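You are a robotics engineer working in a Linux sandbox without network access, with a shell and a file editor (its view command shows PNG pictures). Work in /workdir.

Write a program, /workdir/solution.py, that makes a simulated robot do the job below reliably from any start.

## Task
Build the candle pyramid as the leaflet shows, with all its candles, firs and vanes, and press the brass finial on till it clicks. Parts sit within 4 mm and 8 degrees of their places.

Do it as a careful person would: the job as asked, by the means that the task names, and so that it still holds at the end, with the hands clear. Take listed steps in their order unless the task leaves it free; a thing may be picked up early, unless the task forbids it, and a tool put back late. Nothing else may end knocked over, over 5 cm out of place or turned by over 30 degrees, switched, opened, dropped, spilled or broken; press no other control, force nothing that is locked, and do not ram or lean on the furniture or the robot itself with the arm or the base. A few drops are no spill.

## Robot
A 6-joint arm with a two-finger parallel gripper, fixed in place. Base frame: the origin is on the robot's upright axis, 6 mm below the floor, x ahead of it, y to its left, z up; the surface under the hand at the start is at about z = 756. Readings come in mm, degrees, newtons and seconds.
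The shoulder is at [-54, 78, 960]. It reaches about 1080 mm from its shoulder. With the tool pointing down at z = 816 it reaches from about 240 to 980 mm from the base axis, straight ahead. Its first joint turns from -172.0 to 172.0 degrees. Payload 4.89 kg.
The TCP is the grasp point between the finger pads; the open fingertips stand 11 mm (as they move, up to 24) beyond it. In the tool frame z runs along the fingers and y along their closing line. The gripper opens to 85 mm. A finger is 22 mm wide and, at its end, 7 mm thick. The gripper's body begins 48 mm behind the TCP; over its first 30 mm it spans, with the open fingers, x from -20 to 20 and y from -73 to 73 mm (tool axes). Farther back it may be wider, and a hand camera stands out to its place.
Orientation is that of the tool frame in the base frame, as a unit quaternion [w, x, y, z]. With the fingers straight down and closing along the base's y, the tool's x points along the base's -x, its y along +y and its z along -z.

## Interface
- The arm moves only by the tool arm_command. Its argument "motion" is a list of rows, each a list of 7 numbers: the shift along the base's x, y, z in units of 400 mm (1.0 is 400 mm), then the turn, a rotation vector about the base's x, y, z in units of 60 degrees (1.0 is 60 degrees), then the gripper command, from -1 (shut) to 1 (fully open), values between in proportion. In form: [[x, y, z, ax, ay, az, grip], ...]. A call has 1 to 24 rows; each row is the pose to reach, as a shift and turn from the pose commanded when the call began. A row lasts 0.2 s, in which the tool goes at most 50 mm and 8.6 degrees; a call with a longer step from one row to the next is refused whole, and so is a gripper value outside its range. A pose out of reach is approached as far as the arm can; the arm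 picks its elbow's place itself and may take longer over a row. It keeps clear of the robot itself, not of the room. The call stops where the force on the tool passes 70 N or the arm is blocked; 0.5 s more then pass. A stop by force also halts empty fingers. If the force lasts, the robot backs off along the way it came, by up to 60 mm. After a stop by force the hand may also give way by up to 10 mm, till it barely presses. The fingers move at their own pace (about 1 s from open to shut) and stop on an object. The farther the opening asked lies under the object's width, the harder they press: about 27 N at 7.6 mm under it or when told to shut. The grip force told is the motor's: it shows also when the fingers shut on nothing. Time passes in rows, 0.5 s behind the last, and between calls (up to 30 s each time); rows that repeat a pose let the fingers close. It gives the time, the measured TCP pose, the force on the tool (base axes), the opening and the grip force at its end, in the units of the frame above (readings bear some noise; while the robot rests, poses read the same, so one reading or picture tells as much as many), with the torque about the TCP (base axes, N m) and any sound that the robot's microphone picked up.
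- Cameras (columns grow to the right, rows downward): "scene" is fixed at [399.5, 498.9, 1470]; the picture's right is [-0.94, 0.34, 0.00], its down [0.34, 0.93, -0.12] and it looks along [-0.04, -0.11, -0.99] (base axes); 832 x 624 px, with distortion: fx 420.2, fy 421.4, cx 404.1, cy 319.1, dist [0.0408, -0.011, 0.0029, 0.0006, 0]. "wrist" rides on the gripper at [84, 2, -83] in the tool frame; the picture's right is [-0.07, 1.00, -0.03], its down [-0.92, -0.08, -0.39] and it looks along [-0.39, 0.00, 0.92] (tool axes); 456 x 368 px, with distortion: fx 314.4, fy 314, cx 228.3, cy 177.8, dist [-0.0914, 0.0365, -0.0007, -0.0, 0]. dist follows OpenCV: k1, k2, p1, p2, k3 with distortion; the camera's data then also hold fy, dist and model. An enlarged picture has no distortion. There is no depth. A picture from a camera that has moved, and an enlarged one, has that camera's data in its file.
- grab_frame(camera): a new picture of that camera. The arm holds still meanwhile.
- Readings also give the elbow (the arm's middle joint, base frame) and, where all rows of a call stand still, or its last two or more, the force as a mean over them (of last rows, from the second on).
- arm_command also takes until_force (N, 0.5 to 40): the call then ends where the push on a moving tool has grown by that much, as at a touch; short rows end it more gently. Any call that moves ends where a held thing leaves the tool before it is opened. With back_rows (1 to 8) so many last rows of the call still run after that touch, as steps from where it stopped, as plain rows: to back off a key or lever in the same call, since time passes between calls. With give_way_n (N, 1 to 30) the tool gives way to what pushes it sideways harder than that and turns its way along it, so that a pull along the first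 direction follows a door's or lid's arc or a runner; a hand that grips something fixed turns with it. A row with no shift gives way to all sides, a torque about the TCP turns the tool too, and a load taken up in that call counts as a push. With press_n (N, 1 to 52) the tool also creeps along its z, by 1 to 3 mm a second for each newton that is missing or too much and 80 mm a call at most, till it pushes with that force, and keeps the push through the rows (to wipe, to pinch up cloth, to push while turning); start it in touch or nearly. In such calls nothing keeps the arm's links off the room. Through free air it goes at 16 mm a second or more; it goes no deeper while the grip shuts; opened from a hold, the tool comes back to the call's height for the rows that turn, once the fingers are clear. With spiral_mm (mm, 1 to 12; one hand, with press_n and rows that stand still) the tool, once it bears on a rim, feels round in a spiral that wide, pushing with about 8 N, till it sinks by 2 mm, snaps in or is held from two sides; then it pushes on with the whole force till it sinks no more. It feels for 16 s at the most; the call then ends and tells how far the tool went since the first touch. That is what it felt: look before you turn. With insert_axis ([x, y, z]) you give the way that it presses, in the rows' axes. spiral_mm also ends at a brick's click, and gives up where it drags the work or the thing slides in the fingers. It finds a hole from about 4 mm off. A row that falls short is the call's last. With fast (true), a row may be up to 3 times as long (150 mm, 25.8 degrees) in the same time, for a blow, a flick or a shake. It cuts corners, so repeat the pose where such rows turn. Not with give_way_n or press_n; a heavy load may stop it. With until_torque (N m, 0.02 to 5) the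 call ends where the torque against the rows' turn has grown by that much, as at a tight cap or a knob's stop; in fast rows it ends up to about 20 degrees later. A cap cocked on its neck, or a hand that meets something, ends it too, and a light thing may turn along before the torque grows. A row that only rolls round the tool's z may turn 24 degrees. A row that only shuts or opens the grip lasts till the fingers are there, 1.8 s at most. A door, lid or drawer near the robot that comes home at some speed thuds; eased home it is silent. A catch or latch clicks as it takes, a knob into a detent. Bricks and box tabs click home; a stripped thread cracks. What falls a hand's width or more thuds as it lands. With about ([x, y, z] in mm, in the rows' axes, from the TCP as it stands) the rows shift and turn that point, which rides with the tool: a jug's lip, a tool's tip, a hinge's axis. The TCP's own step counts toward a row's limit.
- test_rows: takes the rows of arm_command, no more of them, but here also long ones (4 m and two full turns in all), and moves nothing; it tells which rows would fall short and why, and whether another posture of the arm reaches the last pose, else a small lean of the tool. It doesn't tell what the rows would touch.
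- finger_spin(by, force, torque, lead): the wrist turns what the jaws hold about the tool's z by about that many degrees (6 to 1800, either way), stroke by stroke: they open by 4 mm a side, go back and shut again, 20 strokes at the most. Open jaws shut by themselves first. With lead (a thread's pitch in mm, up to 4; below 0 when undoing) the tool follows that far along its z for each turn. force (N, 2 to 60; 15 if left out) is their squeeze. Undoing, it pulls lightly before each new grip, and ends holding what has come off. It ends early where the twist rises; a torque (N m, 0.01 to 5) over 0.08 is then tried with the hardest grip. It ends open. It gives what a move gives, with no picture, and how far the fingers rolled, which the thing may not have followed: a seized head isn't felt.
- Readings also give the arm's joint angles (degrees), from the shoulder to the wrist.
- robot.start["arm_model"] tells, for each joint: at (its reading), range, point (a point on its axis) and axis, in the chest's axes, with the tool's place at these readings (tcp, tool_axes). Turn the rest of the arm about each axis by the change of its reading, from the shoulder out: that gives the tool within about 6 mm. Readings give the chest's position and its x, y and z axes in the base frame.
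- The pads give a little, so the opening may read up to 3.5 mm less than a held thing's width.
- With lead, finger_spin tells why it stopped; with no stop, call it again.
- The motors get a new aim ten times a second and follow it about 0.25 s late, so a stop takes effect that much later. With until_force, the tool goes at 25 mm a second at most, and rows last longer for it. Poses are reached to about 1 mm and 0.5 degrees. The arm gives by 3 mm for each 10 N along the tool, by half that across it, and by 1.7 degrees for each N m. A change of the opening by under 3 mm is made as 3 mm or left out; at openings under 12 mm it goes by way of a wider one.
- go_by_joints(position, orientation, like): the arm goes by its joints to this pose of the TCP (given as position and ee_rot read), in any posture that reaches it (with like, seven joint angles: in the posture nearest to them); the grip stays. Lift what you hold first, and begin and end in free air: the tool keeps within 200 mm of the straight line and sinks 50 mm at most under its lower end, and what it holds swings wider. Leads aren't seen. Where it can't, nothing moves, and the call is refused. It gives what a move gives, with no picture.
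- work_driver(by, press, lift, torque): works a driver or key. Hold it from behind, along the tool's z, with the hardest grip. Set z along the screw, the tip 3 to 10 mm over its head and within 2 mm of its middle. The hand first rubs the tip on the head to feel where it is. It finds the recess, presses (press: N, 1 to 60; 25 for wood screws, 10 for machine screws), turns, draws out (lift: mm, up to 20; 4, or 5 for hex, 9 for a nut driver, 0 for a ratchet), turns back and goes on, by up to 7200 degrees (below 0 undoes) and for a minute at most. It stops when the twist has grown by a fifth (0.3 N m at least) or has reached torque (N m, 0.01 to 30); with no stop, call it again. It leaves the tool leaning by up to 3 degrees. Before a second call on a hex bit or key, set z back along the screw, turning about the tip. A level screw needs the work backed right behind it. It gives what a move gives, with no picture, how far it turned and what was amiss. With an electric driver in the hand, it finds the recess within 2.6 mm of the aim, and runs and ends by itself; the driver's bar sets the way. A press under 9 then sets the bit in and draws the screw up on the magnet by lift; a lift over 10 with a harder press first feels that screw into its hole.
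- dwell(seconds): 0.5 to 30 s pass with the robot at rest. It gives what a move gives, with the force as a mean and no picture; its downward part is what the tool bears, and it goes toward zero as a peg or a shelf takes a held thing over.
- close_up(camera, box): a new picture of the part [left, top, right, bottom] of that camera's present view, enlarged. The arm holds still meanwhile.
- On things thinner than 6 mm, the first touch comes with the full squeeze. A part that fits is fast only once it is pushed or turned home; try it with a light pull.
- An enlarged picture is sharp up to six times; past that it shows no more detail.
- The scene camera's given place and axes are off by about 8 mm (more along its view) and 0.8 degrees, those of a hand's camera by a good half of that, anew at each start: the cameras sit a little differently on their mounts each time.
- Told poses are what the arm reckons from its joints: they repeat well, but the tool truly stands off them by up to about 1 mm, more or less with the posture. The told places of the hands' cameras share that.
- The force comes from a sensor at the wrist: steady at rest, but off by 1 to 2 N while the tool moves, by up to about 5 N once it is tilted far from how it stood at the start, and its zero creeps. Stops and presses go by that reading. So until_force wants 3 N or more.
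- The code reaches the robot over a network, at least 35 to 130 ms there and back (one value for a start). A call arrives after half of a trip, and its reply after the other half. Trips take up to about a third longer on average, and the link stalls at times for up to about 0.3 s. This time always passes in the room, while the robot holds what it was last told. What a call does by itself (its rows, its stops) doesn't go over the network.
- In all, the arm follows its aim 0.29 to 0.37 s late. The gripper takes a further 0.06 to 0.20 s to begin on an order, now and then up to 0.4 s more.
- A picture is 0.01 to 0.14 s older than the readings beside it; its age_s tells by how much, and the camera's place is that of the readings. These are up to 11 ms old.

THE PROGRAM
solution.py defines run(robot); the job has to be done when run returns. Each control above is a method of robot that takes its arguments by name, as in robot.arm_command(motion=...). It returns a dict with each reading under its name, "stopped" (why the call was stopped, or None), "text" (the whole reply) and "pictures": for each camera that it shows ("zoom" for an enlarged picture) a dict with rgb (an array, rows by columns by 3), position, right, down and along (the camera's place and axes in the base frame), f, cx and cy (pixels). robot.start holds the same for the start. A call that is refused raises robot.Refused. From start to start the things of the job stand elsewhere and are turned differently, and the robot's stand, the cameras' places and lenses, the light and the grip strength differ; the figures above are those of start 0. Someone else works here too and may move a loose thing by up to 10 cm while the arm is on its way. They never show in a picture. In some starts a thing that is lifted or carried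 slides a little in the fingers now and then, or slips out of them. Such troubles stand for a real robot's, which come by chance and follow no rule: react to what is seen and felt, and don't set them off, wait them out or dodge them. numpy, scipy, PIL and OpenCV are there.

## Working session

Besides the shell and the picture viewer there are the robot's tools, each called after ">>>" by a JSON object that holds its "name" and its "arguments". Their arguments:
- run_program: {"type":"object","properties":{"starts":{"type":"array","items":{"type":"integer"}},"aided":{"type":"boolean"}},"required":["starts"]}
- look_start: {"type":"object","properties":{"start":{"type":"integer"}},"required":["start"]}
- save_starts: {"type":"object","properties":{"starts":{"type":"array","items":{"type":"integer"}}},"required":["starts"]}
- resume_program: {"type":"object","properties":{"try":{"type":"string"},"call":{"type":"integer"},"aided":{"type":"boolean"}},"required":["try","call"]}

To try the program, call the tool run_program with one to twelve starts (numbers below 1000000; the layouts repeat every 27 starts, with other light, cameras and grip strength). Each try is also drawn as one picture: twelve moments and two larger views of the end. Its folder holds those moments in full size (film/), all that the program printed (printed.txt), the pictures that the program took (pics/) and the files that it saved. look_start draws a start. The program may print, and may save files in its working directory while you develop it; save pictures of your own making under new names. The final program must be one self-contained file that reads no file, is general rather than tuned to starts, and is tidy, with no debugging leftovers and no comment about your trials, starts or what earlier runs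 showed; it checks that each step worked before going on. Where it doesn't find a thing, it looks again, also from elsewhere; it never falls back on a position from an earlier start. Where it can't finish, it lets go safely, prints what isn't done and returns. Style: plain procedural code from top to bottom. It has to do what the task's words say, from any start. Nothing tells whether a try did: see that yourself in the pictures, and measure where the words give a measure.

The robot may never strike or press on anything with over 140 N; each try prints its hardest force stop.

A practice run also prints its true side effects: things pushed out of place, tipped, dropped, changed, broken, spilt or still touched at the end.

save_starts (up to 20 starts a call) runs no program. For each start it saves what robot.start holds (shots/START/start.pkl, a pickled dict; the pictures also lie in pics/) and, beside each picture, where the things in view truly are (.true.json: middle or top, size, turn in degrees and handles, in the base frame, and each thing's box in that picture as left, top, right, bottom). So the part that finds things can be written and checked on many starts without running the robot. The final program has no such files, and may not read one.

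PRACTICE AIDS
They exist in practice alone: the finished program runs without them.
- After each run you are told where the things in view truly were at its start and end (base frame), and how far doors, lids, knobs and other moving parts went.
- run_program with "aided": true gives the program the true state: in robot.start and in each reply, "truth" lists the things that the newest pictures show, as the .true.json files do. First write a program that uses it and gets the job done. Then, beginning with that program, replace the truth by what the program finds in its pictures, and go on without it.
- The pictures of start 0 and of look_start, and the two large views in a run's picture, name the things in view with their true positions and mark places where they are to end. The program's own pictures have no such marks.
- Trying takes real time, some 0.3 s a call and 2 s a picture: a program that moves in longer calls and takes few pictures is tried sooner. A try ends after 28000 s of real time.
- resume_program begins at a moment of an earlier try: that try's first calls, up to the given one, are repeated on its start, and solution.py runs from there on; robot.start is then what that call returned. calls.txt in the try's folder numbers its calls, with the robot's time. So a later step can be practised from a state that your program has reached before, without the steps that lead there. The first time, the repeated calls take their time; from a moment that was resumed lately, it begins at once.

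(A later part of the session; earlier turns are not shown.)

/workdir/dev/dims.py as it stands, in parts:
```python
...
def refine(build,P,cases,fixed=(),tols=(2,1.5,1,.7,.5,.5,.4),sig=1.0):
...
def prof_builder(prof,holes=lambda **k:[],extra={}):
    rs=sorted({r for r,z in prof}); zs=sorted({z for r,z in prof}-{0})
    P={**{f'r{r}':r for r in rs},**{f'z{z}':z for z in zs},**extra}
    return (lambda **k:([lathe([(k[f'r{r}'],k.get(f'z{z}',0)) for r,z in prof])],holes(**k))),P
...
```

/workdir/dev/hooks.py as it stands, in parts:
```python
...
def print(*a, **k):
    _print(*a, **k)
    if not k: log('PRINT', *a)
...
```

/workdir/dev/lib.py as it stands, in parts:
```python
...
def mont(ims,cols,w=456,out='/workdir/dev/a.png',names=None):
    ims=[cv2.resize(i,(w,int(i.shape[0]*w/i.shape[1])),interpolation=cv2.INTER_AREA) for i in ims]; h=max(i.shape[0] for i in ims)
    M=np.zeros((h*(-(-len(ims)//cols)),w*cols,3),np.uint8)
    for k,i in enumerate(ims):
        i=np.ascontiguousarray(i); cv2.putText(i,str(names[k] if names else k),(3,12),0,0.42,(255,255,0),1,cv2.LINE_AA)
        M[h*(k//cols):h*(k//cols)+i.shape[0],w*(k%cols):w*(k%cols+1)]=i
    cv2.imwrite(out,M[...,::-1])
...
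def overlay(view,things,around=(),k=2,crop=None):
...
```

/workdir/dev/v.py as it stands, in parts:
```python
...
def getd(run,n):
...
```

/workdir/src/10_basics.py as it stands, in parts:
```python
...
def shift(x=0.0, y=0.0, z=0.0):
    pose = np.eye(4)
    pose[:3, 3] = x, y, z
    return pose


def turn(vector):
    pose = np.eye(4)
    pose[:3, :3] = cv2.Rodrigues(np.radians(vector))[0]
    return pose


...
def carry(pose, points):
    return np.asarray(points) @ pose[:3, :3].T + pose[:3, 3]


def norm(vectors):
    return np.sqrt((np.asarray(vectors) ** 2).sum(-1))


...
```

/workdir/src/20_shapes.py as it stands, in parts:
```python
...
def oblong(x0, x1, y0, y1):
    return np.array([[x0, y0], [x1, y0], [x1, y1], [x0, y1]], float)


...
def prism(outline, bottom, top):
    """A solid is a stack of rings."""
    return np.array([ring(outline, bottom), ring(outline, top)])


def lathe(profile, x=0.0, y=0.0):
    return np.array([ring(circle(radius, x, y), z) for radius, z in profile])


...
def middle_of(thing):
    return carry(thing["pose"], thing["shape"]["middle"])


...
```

```bash
cd /workdir
cat dev/dims.py dev/t_dims.py; grep -E "#(1[0-9]) " runs/012_start113/log.txt | cut -c1-170; grep -E "crossbar|hub|vane|PRINT" runs/012_start113/log.txt | sed -n 4,75p | cut -c1-150
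```

```text
"""refine(builder, params, cases): cases = dict(pose, views, scale, slack, around)"""
def edge_ends(solids,holes):
    return np.vstack([solid_edges(s)[:,:2] for s in solids]+[np.stack([r,np.roll(r,-1,0)],1) for r in holes])
def refine(build,P,cases,fixed=(),tols=(2,1.5,1,.7,.5,.5,.4),sig=1.0):
    names=[k for k in P if k not in fixed]; P=dict(P); P0=dict(P)
    for tol in tols:
        E=edge_ends(*build(**P)); dE=np.array([(edge_ends(*build(**{**P,k:P[k]+.01}))-E)/.01 for k in names])
        n=len(names); H=np.eye(n)/sig**2; g=np.array([P0[k]-P[k] for k in names],float)/sig**2*0.1; sh={}
        for c in cases:
            s=c['scale']
            if s not in sh: sh[s]=make_shape(*build(**P),s,c.get('step',1.))
            pts,which,_=spread(E[:,0]*s,E[:,1]*s,c.get('step',1.)); share=(norm(pts-E[which,0]*s)/norm(E[which,1]-E[which,0])/s)
            t=fit(dict(pose=c['pose'],shape=sh[s]),c['views'],c.get('slack',(5,5,5,8,8,8)),max(tol,1),frame=level(c['pose']),around=c.get('around',())); c['pose']=t['pose']; c['thing']=t
            A=np.zeros((n+6,n+6)); b=np.zeros(n+6); sl=c.get('slack',(5,5,5,8,8,8)); A[n:,n:]=np.diag(1/np.maximum(np.r_[sl[:3],np.radians(sl[3:])],1e-5)**2)
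            for v in c['views']:
                ch,tr=visible_edges(v,t,c.get('around',()))
                if len(ch)<6: continue
                p,tr,nm,off,cl,px=gather_edges(t,[v],[(ch,tr)],1.6*tol)
                m=cl/(1+(off/np.hypot(.6*tol,.7*px)[:,None])**2/2)**2; k=m.argmax(1); r=np.arange(len(p)); w=tr*m[r,k]/(.15**2+(.7*px)**2)
                d=(dE[:,which[ch],0]*(1-share[ch,None])+dE[:,which[ch],1]*share[ch,None])*s
                J=np.c_[np.einsum('knj,nj->nk',d,nm@t['pose'][:3,:3]),nm,np.cross(p-t['pose'][:3,3],nm)]
                A+=J.T*w@J; b+=J.T*w@off[r,k]
            K=A[:n,n:]@np.linalg.inv(A[n:,n:]); H+=A[:n,:n]-K@A[n:,:n]; g+=b[:n]-K@b[n:]
        for k,d in zip(names,np.linalg.solve(H,g)): P[k]+=1.4*d
    print({k:round(float(v),2) for k,v in P.items()},'sup %.2f'%np.mean([c['thing']['support'] for c in cases]))
    return P
def prof_builder(prof,holes=lambda **k:[],extra={}):
    rs=sorted({r for r,z in prof}); zs=sorted({z for r,z in prof}-{0})
    P={**{f'r{r}':r for r in rs},**{f'z{z}':z for z in zs},**extra}
    return (lambda **k:([lathe([(k[f'r{r}'],k.get(f'z{z}',0)) for r,z in prof])],holes(**k))),P
NAMES={'red pyramid candle':'candle','white turntable':'turntable','green peg fir':'fir','pyramid shaft':'shaft','turned pillar':'pillar','pyramid crossbar':'crossbar','vane hub':'hub','pyramid vane':'vane','brass finial':'finial'}
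def truths(D):
    out=[]
    for T in D['truth']:
        for t in T or []:
            if not any(o['name']==t['name'] and norm(np.array(o['centre'])-t['centre'])<5 for o in out): out.append(t)
    return out
def old_views(run,idx,mount=None):
    D=pickle.load(open(glob.glob(f'/workdir/runs/{run:03d}_*/log.pkl')[0],'rb')); M=np.eye(4); M[:3,:3]=Rotation.from_matrix(D['cR']).as_matrix(); M[:3,3]=D['cp']; S['told mount']=M; V=[]
    for i in idx:
        p=D['log'][i]; T=camera_pose(p)@inv(M); V.append(dict(rgb=p['rgb'],f=p['f'],centre=np.array([p['cx'],p['cy']]),tool=T,eye=T@(M if mount is None else mount),width=p['read']['grip_width']))
    return V
exec(open('dev/lib.py').read()); exec(open('dev/dims.py').read())
V=old_views(5,range(1,24,2)); calibrate(V); M=S['mount']; shapes(.94)
pose=shift(558,445,780.7)@turn(Z*-12.5); b=fit(new_thing('base',pose),V,frame=pose,growth=.05); sc=float(norm(b['pose'][:3,0])*.94); print(sc,b['pose'][:3,3]); shapes(sc)
ims=[]
def go(kind,at,idx,build=None,P=None,slack=(5,5,5,3,3,0),fixed=(),rack=0):
    if build is None: build,P=prof_builder(PROFILES[kind])
    ar=[dict(pose=shift(*at[:2,3],763.7),shape=make_shape([prism(oblong(-13,13,-13,13),0,rack)]))] if rack else []
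    c=dict(pose=at,views=old_views(5,idx,M),scale=sc,slack=slack,around=ar); print(kind,end=' '); refine(build,P,[c],fixed); print('   ',c['pose'][:3,3],turn_between(level(c['pose']),c['pose']))
    ims.extend(overlay(v,[c['thing']],ar) for v in (c['views'][0],c['views'][-1]))
go('candle',shift(730,247,763.7),[24,25,26],slack=(5,5,0,3,3,0),rack=12)
go('fir',shift(778,179,756.2),[30,31,32],slack=(5,5,0,3,3,0))
go('shaft',shift(799,231,763.7),[36,33,34,35,37,38,39,40,41,42,44,43],slack=(5,5,0,3,3,0),rack=12)
def pb(r0,r1,r2,r3,r4,z0,z1,z2,z3,z4,z5,z6,L):
    h=[(r0,0),(r1,z0),(r1,z1),(r2,z1),(r2,z2),(r3,z3),(r4,z4),(r3,z5),(r2,z6)]; return [lathe(h+[(r,L-z) for r,z in h[::-1]])],[]
go('pillar',shift(804,359,763.7),[48,45,46,49,50,51,52,53,54,55,56,47],pb,dict(r0=4,r1=5.5,r2=9,r3=6,r4=8.4,z0=1.5,z1=14,z2=28,z3=32,z4=38,z5=44,z6=52,L=129),slack=(5,5,0,3,3,0))
go('turntable',shift(416,277,763.7)@turn(Z*-107),[27,28,29],*prof_builder(PROFILES['turntable'],lambda **k:[ring(circle(k['b']),k['z34'])]+[carry(turn(Z*a),ring(circle(k['h'],k['R']),k['z8'])) for a in (0,120,240)],dict(b=5.45,h=3.4,R=35)),slack=(5,5,0,3,3,5))
go('hub',shift(535,257,763.7)@turn(Z*120),[57,58,59],*prof_builder(PROFILES['hub'],lambda **k:[ring(circle(k['b']),k['z16'])]+[carry(turn(Z*a)@shift(k['R']),ring(oblong(-1,1,-1,1)*k['h'],k['z16'])) for a in range(0,360,60)],dict(b=3.45,h=3.4,R=23)),slack=(5,5,0,3,3,5))
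def vb(x0,x1,w,h,zc,a,t,bx0,by0,bx1,by1,bx2,by2,bx3,by3):
    H=[(bx0,-by0),(bx1,-by1),(bx2,-by2),(bx3,-by3)]; B=np.array(H+[(x,-y) for x,y in H[::-1]])
    return [prism(oblong(x0,x1,-w,w),0,h),prism(oblong(-3,3,-3,3),-12.5,0),carry(shift(z=zc)@turn(X*a*3),prism(B,-t,t))],[]
for sg in (1,-1):
  go('vane',shift(284,342,776.5)@turn(Z*167)@shift(-42)@turn(Y*3.5),[60,62,63,61],vb,dict(x0=-4.5,x1=30.5,w=6,h=11,zc=5.5,a=sg*35/3,t=1.5,bx0=20.5,by0=7.5,bx1=79,by1=19,bx2=86,by2=16,bx3=93.5,by3=3),slack=(5,5,5,6,6,5),fixed=['x0'])
mont(ims,6,320)
[132|150|c77] #10 fit candle 2 d[ 0.86 -0.06 -0.43] r[-0.  -0.3 -6.7] s0.83 m0.83 n102 tilt0.1 z-1.1
[137|154|c80] #11 fit candle 1 d[-0.12  0.47  0.01] r[-0.   0.  -0.1] s0.80 m0.80 n51 tilt0.1 z-1.1
[147|165|c85] #12 hold d[-0.04 -0.36 -0.02] r[0.1 0.4 0.1] s0.66 | slid d[ 0.49 -0.39 -0.7 ] r[0.1 0.1 0. ] s0.68  m0.66
[150|170|c87] #13 fit base 1 d[-0.05 -0.35 -0.  ] r[-0. -0.  0.] s0.70 m0.70 n53 tilt0.0 z18.0
[150|170|c88] #14 hold d[0.28 0.05 0.01] r[-0.2  0.9 -0.1] s0.50 | slid d[-1.07  0.11  3.48] r[-0.2  0.4 -0. ] s0.68 SLID m0.68
[153|174|c91] #15 over
[157|182|c93] #16 stuck
[158|184|c95] #17 hold d[0.1  0.31 0.01] r[-0.  -0.   0.1] s0.61 | slid d[ 0.9   0.28 -0.83] r[-0.1 -0.6  0.1] s0.65  m0.61
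[160|187|c98] #18 over
[175|214|c106] #19 fit candle 2 d[-0.82 -0.71  1.46] r[ 0.4 -0.2 -2.2] s0.83 m0.83 n102 tilt0.7 z17.7
[593|764|c375] #93 fit crossbar 1 d[-0.14 -0.02  0.01] r[-0.   0.1 -0. ] s0.89 m0.89 n58 tilt0.2 z0.7
[617|801|c391] insert crossbar 0 0 touched True height 33.38
[623|815|c398] insert crossbar 0 0 touched True height 33.55
[638|852|c407] insert crossbar 1.2 0 touched True height -0.15
[645|861|c413] #106 fit crossbar 2 d[-0.87 -0.21 -0.25] r[-0.2 -0.3 -0.1] s0.68 m0.68 n103 tilt0.2 z118.0
[645|861|c413] seated crossbar [ 0.69 -0.1  -0.41] tilt 0.2 yaw 0.4
[645|861|c413] ===== hub
[650|866|c419] #107 fit hub 2 d[ 0.09 -0.09 -0.16] r[-0.1 -0.6 -0. ] s0.88 m0.88 n110 tilt0.3 z-0.2
[650|866|c419] plan hub [  19. -103.    8.] cost 8 w 62.7 lean 0 seat 0 tip [0.  0.  2.4]
[655|870|c422] #108 fit hub 1 d[0.27 0.17 0.02] r[ 0.   0.  -0.1] s0.89 m0.89 n55 tilt0.3 z-0.2
[680|907|c436] insert hub 0 0 touched True height -0.19
[687|914|c442] #113 fit hub 2 d[-0.1  -0.04 -0.13] r[ 0.3 -0.3  0.1] s0.79 m0.79 n109 tilt0.2 z151.6
[687|914|c442] seated hub [ 0.19 -0.1  -0.33] tilt 0.2 yaw 0.1
[687|914|c442] ===== vane
[695|922|c448] #114 fit vane 2 d[ 0.45  0.47 -0.38] r[ 0.  -0.5  0.1] s0.62 m0.62 n102 tilt32.5 z3.4
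[695|923|c448] plan vane [-303.  214.   -3.] cost 22 w 11.4 lean 31 seat 2 tip [6.6 0.  8. ]
[700|927|c451] #115 fit vane 1 d[0.02 0.62 0.01] r[0. 0. 0.] s0.62 m0.62 n54 tilt32.4 z3.4
[712|939|c458] #117 fit hub 1 d[-0.12  0.24  0.01] r[ 0. -0. -0.] s0.75 m0.75 n55 tilt0.2 z151.6
[719|956|c464] insert vane 0 0 touched True height 9.28
[729|980|c472] insert vane 0 0 touched False height -1.95
[736|989|c478] #123 fit vane 2 d[ 1.62  1.78 -4.09] r[-5.   5.8 -0.2] s0.69 m0.69 n100 tilt7.8 z167.4
[736|989|c478] seated vane [ 2.08  1.83 -6.18] tilt 7.8 yaw 60.0
[736|989|c478] PRINT Trying again: the vane is not in its place.
[739|991|c480] ===== vane
[749|1000|c486] #124 fit vane 2 d[-0.15  0.03 -0.61] r[-1.6  0.2  0. ] s0.83 m0.83 n101 tilt3.7 z15.5
[749|1001|c486] plan vane [-256.   26.   14.] cost 16 w 14.1 lean 4 seat 0 tip [15.3  1.4  3.9]
[754|1005|c489] #125 fit vane 1 d[-0.01  0.09 -0.  ] r[-0. -0.  0.] s0.72 m0.72 n52 tilt3.7 z15.5
[771|1026|c497] #127 fit hub 1 d[2.17 1.63 0.  ] r[-0.   0.   0.3] s0.50 m0.50 n55 tilt0.2 z151.6
[780|1050|c503] insert vane 0 0 touched False height -2.60
[787|1061|c509] #130 fit vane 2 d[ 1.67  1.74 -3.93] r[-0.3  8.6 -0. ] s0.79 m0.79 n100 tilt8.2 z167.6
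[787|1061|c509] seated vane [ 1.44  0.93 -6.14] tilt 8.2 yaw 0.3
[787|1061|c509] PRINT Trying again: the vane is not in its place.
[790|1063|c511] ===== vane
[802|1073|c517] #131 fit vane 2 d[-0.2   0.22 -0.54] r[-1.3  0.3  0. ] s0.82 m0.82 n101 tilt3.7 z15.5
[802|1074|c517] plan vane [-256.  -24.   14.] cost 16 w 14.1 lean 4 seat 4 tip [15.3  1.4  3.9]
[808|1078|c520] #132 fit vane 1 d[-0.21 -0.    0.  ] r[-0. -0. -0.] s0.72 m0.72 n52 tilt3.7 z15.5
[820|1095|c527] #134 fit hub 1 d[1.1  1.14 0.  ] r[-0.   0.  -1.7] s0.42 m0.42 n55 tilt0.2 z151.6
[829|1121|c533] insert vane 0 0 touched False height -2.26
[836|1130|c539] #137 fit vane 2 d[-1.48  1.07 -3.98] r[-9.3  2.1  0.7] s0.67 m0.67 n100 tilt9.3 z167.4
[836|1130|c539] seated vane [-1.38  1.37 -6.01] tilt 9.3 yaw 119.7
[836|1130|c539] PRINT Trying again: the vane is not in its place.
[839|1132|c541] ===== vane
[849|1142|c547] #138 fit vane 2 d[-0.16  0.04 -0.06] r[-1.   0.2  0. ] s0.84 m0.84 n101 tilt3.7 z15.6
[849|1142|c547] plan vane [-256. -122.   14.] cost 17 w 14.1 lean 4 seat 5 tip [15.3  1.4  3.9]
[854|1147|c550] #139 fit vane 1 d[ 0.08  0.22 -0.  ] r[-0.  -0.1  0. ] s0.74 m0.74 n52 tilt3.8 z15.6
[872|1167|c558] #141 fit hub 1 d[-1.23  0.62  0.01] r[-0.  -0.   1.6] s0.51 m0.51 n57 tilt0.2 z151.6
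[881|1198|c564] insert vane 0 0 touched False height -2.11
[888|1214|c570] #144 fit vane 2 d[2.05 0.38 0.48] r[2.3 3.9 0.5] s0.77 m0.77 n101 tilt4.5 z168.8
[888|1214|c570] seated vane [ 1.61 -0.15 -1.81] tilt 4.5 yaw -59.5
[888|1214|c570] ===== vane
[902|1225|c577] #145 fit vane 2 d[-0.09  0.07 -0.02] r[-1.5  0.1 -0.1] s0.83 m0.83 n101 tilt3.8 z16.1
[902|1226|c577] plan vane [-256.  -73.   14.] cost 14 w 14.1 lean 4 seat 1 tip [15.3  1.4  3.9]
[908|1230|c580] #146 fit vane 1 d[-0.03 -0.03 -0.01] r[-0.  -0.1  0. ] s0.70 m0.70 n52 tilt3.9 z16.1
[919|1245|c587] #148 fit hub 1 d[ 0.22 -0.07  0.01] r[0. 0. 0.] s0.39 m0.39 n55 tilt0.2 z151.6
[929|1276|c593] insert vane 0 0 touched False height -2.76
[935|1291|c599] #151 fit vane 2 d[0.62 0.45 3.37] r[-3.  -1.9 -1.2] s0.75 m0.75 n100 tilt3.6 z170.0
[935|1291|c599] seated vane [ 0.16 -0.16  0.52] tilt 3.6 yaw 179.5
[935|1291|c599] ===== vane
[944|1298|c605] #152 fit vane 2 d[-0.17  0.17 -0.16] r[-1.  -0.1 -0. ] s0.83 m0.83 n101 tilt3.8 z15.9
[944|1299|c605] plan vane [-256.   75.   14.] cost 14 w 14.1 lean 4 seat 3 tip [15.3  1.4  3.9]
[949|1303|c608] #153 fit vane 1 d[-0.08  0.17  0.  ] r[-0. -0. -0.] s0.72 m0.72 n52 tilt3.8 z15.9
[970|1328|c617] #155 fit hub 1 d[-0.55 -1.95  0.01] r[-0.   0.  -0.9] s0.50 m0.50 n55 tilt0.2 z151.6
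[979|1350|c623] insert vane 0 0 touched False height -2.41
[986|1366|c629] #158 fit vane 2 d[-1.26 -0.85  1.42] r[ 1.8 -2.4  1.1] s0.76 m0.76 n101 tilt3.2 z168.9
[986|1366|c629] seated vane [-0.88 -1.23 -1.17] tilt 3.2 yaw -119.7
[986|1366|c629] ===== vane
[998|1376|c636] #159 fit vane 2 d[-3.57 -3.48  4.29] r[ 5.4 -1.9  1. ] s0.68 m0.68 n100 tilt3.6 z168.4
[998|1377|c636] plan vane [-33. 104. 165.] cost 17 w 14.1 lean 4 seat 4 tip [15.3  1.4  3.9]
[1001|1380|c639] #160 fit vane 1 d[ 0.15 -0.01 -0.  ] r[-0. -0. -0.] s0.55 m0.55 n52 tilt3.6 z168.4
[1011|1399|c646] #162 fit hub 1 d[0.03 2.69 0.  ] r[-0.  -0.  -4.2] s0.11 m0.10 n54 tilt0.2 z151.6
[1015|1416|c651] insert vane 0 0 touched True height 15.19
[1020|1441|c658] insert vane 0 0 touched True height 11.69
```

```bash
cd /workdir && export OMP_NUM_THREADS=1 && python3 dev/v.py 012_start113 4 456 12 14 99r 100r 113 118 119r 123 158
```

```text
(no output)
```

View /workdir/dev/a.png

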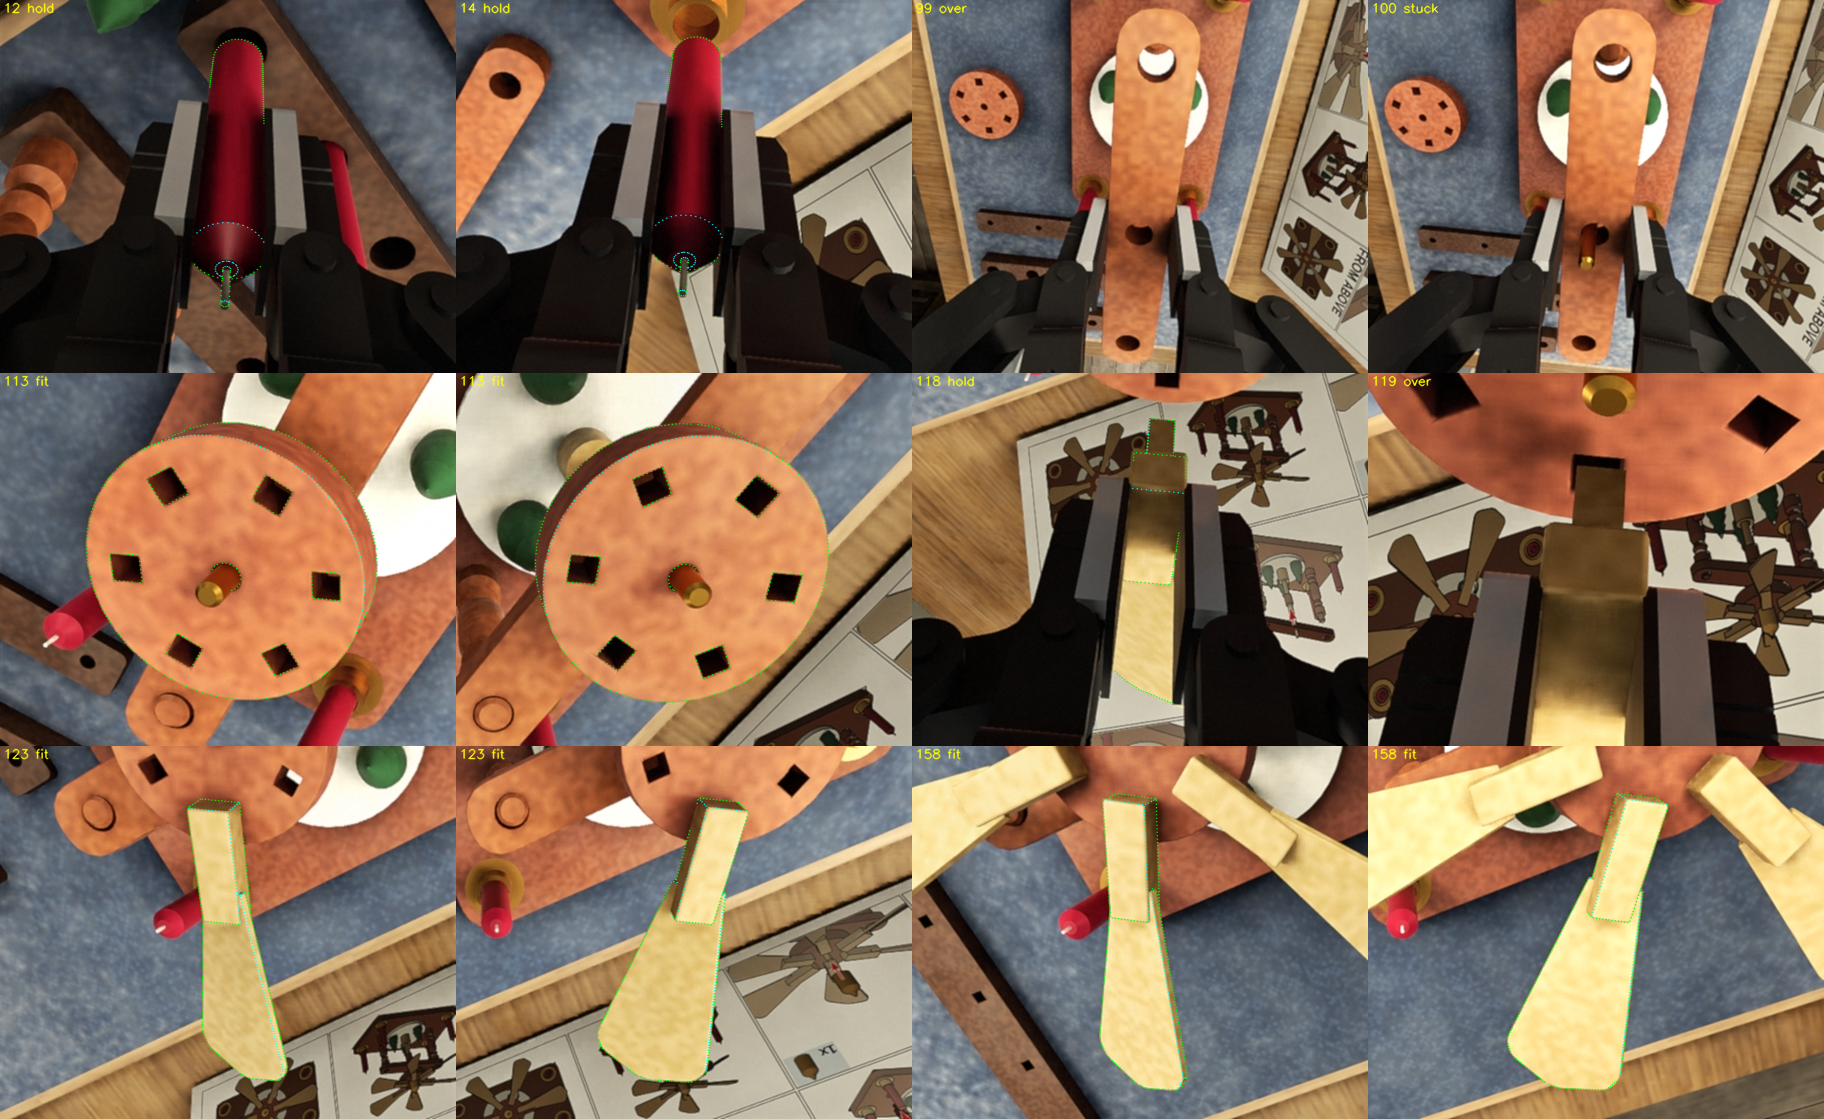

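```bash
cd /workdir && export OMP_NUM_THREADS=1 && cat > dev/t_dims2.py <<'EOF'
exec(open('/workdir/dev/v.py').read()); exec(open('/workdir/dev/dims.py').read())
def cases(kind,runs):
    C=[]
    for run in runs:
        n=len(glob.glob(f'/workdir/runs/{run}*/d/*.pkl')); D=[getd(run,k+1) for k in range(n)]
        for k,d in enumerate(D):
            if d['tag']=='fit' and d['found']['kind']==kind and len(d['views'])==2 and d['found']['support']>.4:
                V=list(d['views']); ar=[a for a in d['around'] if norm(middle_of(a)-middle_of(d['found']))<200]
                if k+2<n and D[k+2]['tag']=='hold' and not d['found']['built']:
                    h=D[k+2]; v=dict(h['views'][0]); R=v['tool'][:3,:3]; dy=((middle_of(h['found'])-middle_of(h['before']))@R)[1]
                    M=D[k+1]['found']['pose']@inv(shift(*R[:,1]*dy)@h['before']['pose']); v['eye']=M@v['eye']; v['tool']=M@v['tool']; v['free']=1; V+=[v]+D[k+1]['views']
                C.append(dict(pose=d['found']['pose'],views=V,scale=d['scale'],around=ar,slack=(5,5,5,5,5,0 if kind in ROUND else 5),g=d['ground'][2,3],built=d['found']['built']))
    return C
_ve=visible_edges
def visible_edges(view,thing,around,most=260): return _ve(view,thing,() if view.get('free') else around,most)
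ims=[]
def go(kind,build=None,P=None,fixed=()):
    if build is None: build,P=prof_builder(PROFILES[kind])
    C=cases(kind,sys.argv[1].split(','))[:14]; print(kind,len(C),end=' '); refine(build,P,C,fixed,tols=(1.5,1,1,.7,.7,.5,.5,.4))
    print('   z',[(c['built']*1,round(float((c['pose'][2,3]-c['g'])/c['scale']),1)) for c in C])
    c=[c for c in C if len(c['views'])>2][-1]; ims.extend(overlay(v,[c['thing']],c['around'],k=3,crop=c['thing']) for v in (c['views'][0],c['views'][2]))
def pb(r0,r1,r2,r3,r4,r5,r6,z0,z1,z2,z3,z4,z5,z6,L):
    h=[(r0,0),(r1,z0),(r1,z1),(r2,z1),(r2,z2),(r3,z3),(r4,z4),(r5,z5),(r6,z6)]; return [lathe(h+[(r,L-z) for r,z in h[::-1]])],[]
def vb(x0,x1,w,h,zc,a,t,bx0,by0,bx1,by1,bx2,by2,bx3,by3,p,pl):
    H=[(bx0,-by0),(bx1,-by1),(bx2,-by2),(bx3,-by3)]; B=np.array(H+[(x,-y) for x,y in H[::-1]])
    return [prism(oblong(x0,x1,-w,w),0,h),prism(oblong(-p,p,-p,p),-pl,0),carry(shift(z=zc)@turn(X*a*3),prism(B,-t,t))],[]
for kind in sys.argv[2:]:
    if kind=='pillar': go(kind,pb,dict(r0=4.1,r1=5.5,r2=9.3,r3=6.1,r4=8.4,r5=6.1,r6=9.3,z0=1.4,z1=14.3,z2=28.5,z3=32.6,z4=38.5,z5=44.5,z6=55.6,L=129))
    elif kind=='vane': go(kind,vb,dict(x0=-4.5,x1=30,w=5.8,h=10.4,zc=5.2,a=27.5/3,t=1.1,bx0=20.3,by0=8,bx1=81.8,by1=20,bx2=87.6,by2=17.2,bx3=93.4,by3=2.6,p=3,pl=13))
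    else: go(kind)
mont(ims,4,480)
EOF
python3 dev/t_dims2.py 012_start122,012_start113 candle fir pillar vane
```

```text
candle 14 {'r0.7': 0.68, 'r2': 3.01, 'r5.5': 5.5, 'r7': 7.0, 'z1.5': 1.5, 'z70': 69.66, 'z74': 74.22, 'z81': 81.19} sup 0.78
   z [(0, 0.1), (1, 17.7), (0, 0.2), (1, 17.8), (0, -0.2), (0, 26.6), (0, 0.7), (1, 18.1), (0, 26.2), (0, 0.1), (1, 17.7), (0, -0.2), (1, 18.0), (0, 0.1)]
fir 6 {'r0.5': 0.6, 'r1.7': 1.7, 'r3': 3.0, 'r4': 3.92, 'r6.5': 6.52, 'r6.8': 6.8, 'r9.5': 9.51, 'r11.5': 11.48, 'z1.3': 1.3, 'z6.8': 6.95, 'z18.7': 18.92, 'z28': 27.88, 'z40': 39.87, 'z55': 54.88} sup 0.65
   z [(0, -7.6), (1, 22.1), (0, 0.2), (1, 21.9), (0, 0.2), (1, 22.4)]
pillar 4 {'r0': 4.32, 'r1': 5.51, 'r2': 9.51, 'r3': 5.83, 'r4': 8.51, 'r5': 5.86, 'r6': 9.02, 'z0': 1.61, 'z1': 14.77, 'z2': 28.68, 'z3': 32.88, 'z4': 38.71, 'z5': 44.3, 'z6': 52.85, 'L': 129.6} sup 0.55
   z [(0, -0.0), (1, 3.0), (0, 0.2), (1, 3.2)]
vane 14 {'x0': -4.22, 'x1': 30.36, 'w': 5.89, 'h': 10.0, 'zc': 4.94, 'a': 9.12, 't': 0.98, 'bx0': 20.89, 'by0': 8.09, 'bx1': 82.59, 'by1': 20.11, 'bx2': 88.08, 'by2': 16.88, 'bx3': 93.83, 'by3': 2.19, 'p': 3.02, 'pl': 10.39} sup 0.66
   z [(0, 4.0), (1, 167.6), (0, 15.7), (1, 167.9), (0, 15.8), (1, 167.7), (0, 15.9), (1, 169.1), (0, 16.3), (1, 170.3), (0, 16.1), (1, 169.2), (0, 168.6), (0, 12.5)]
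```

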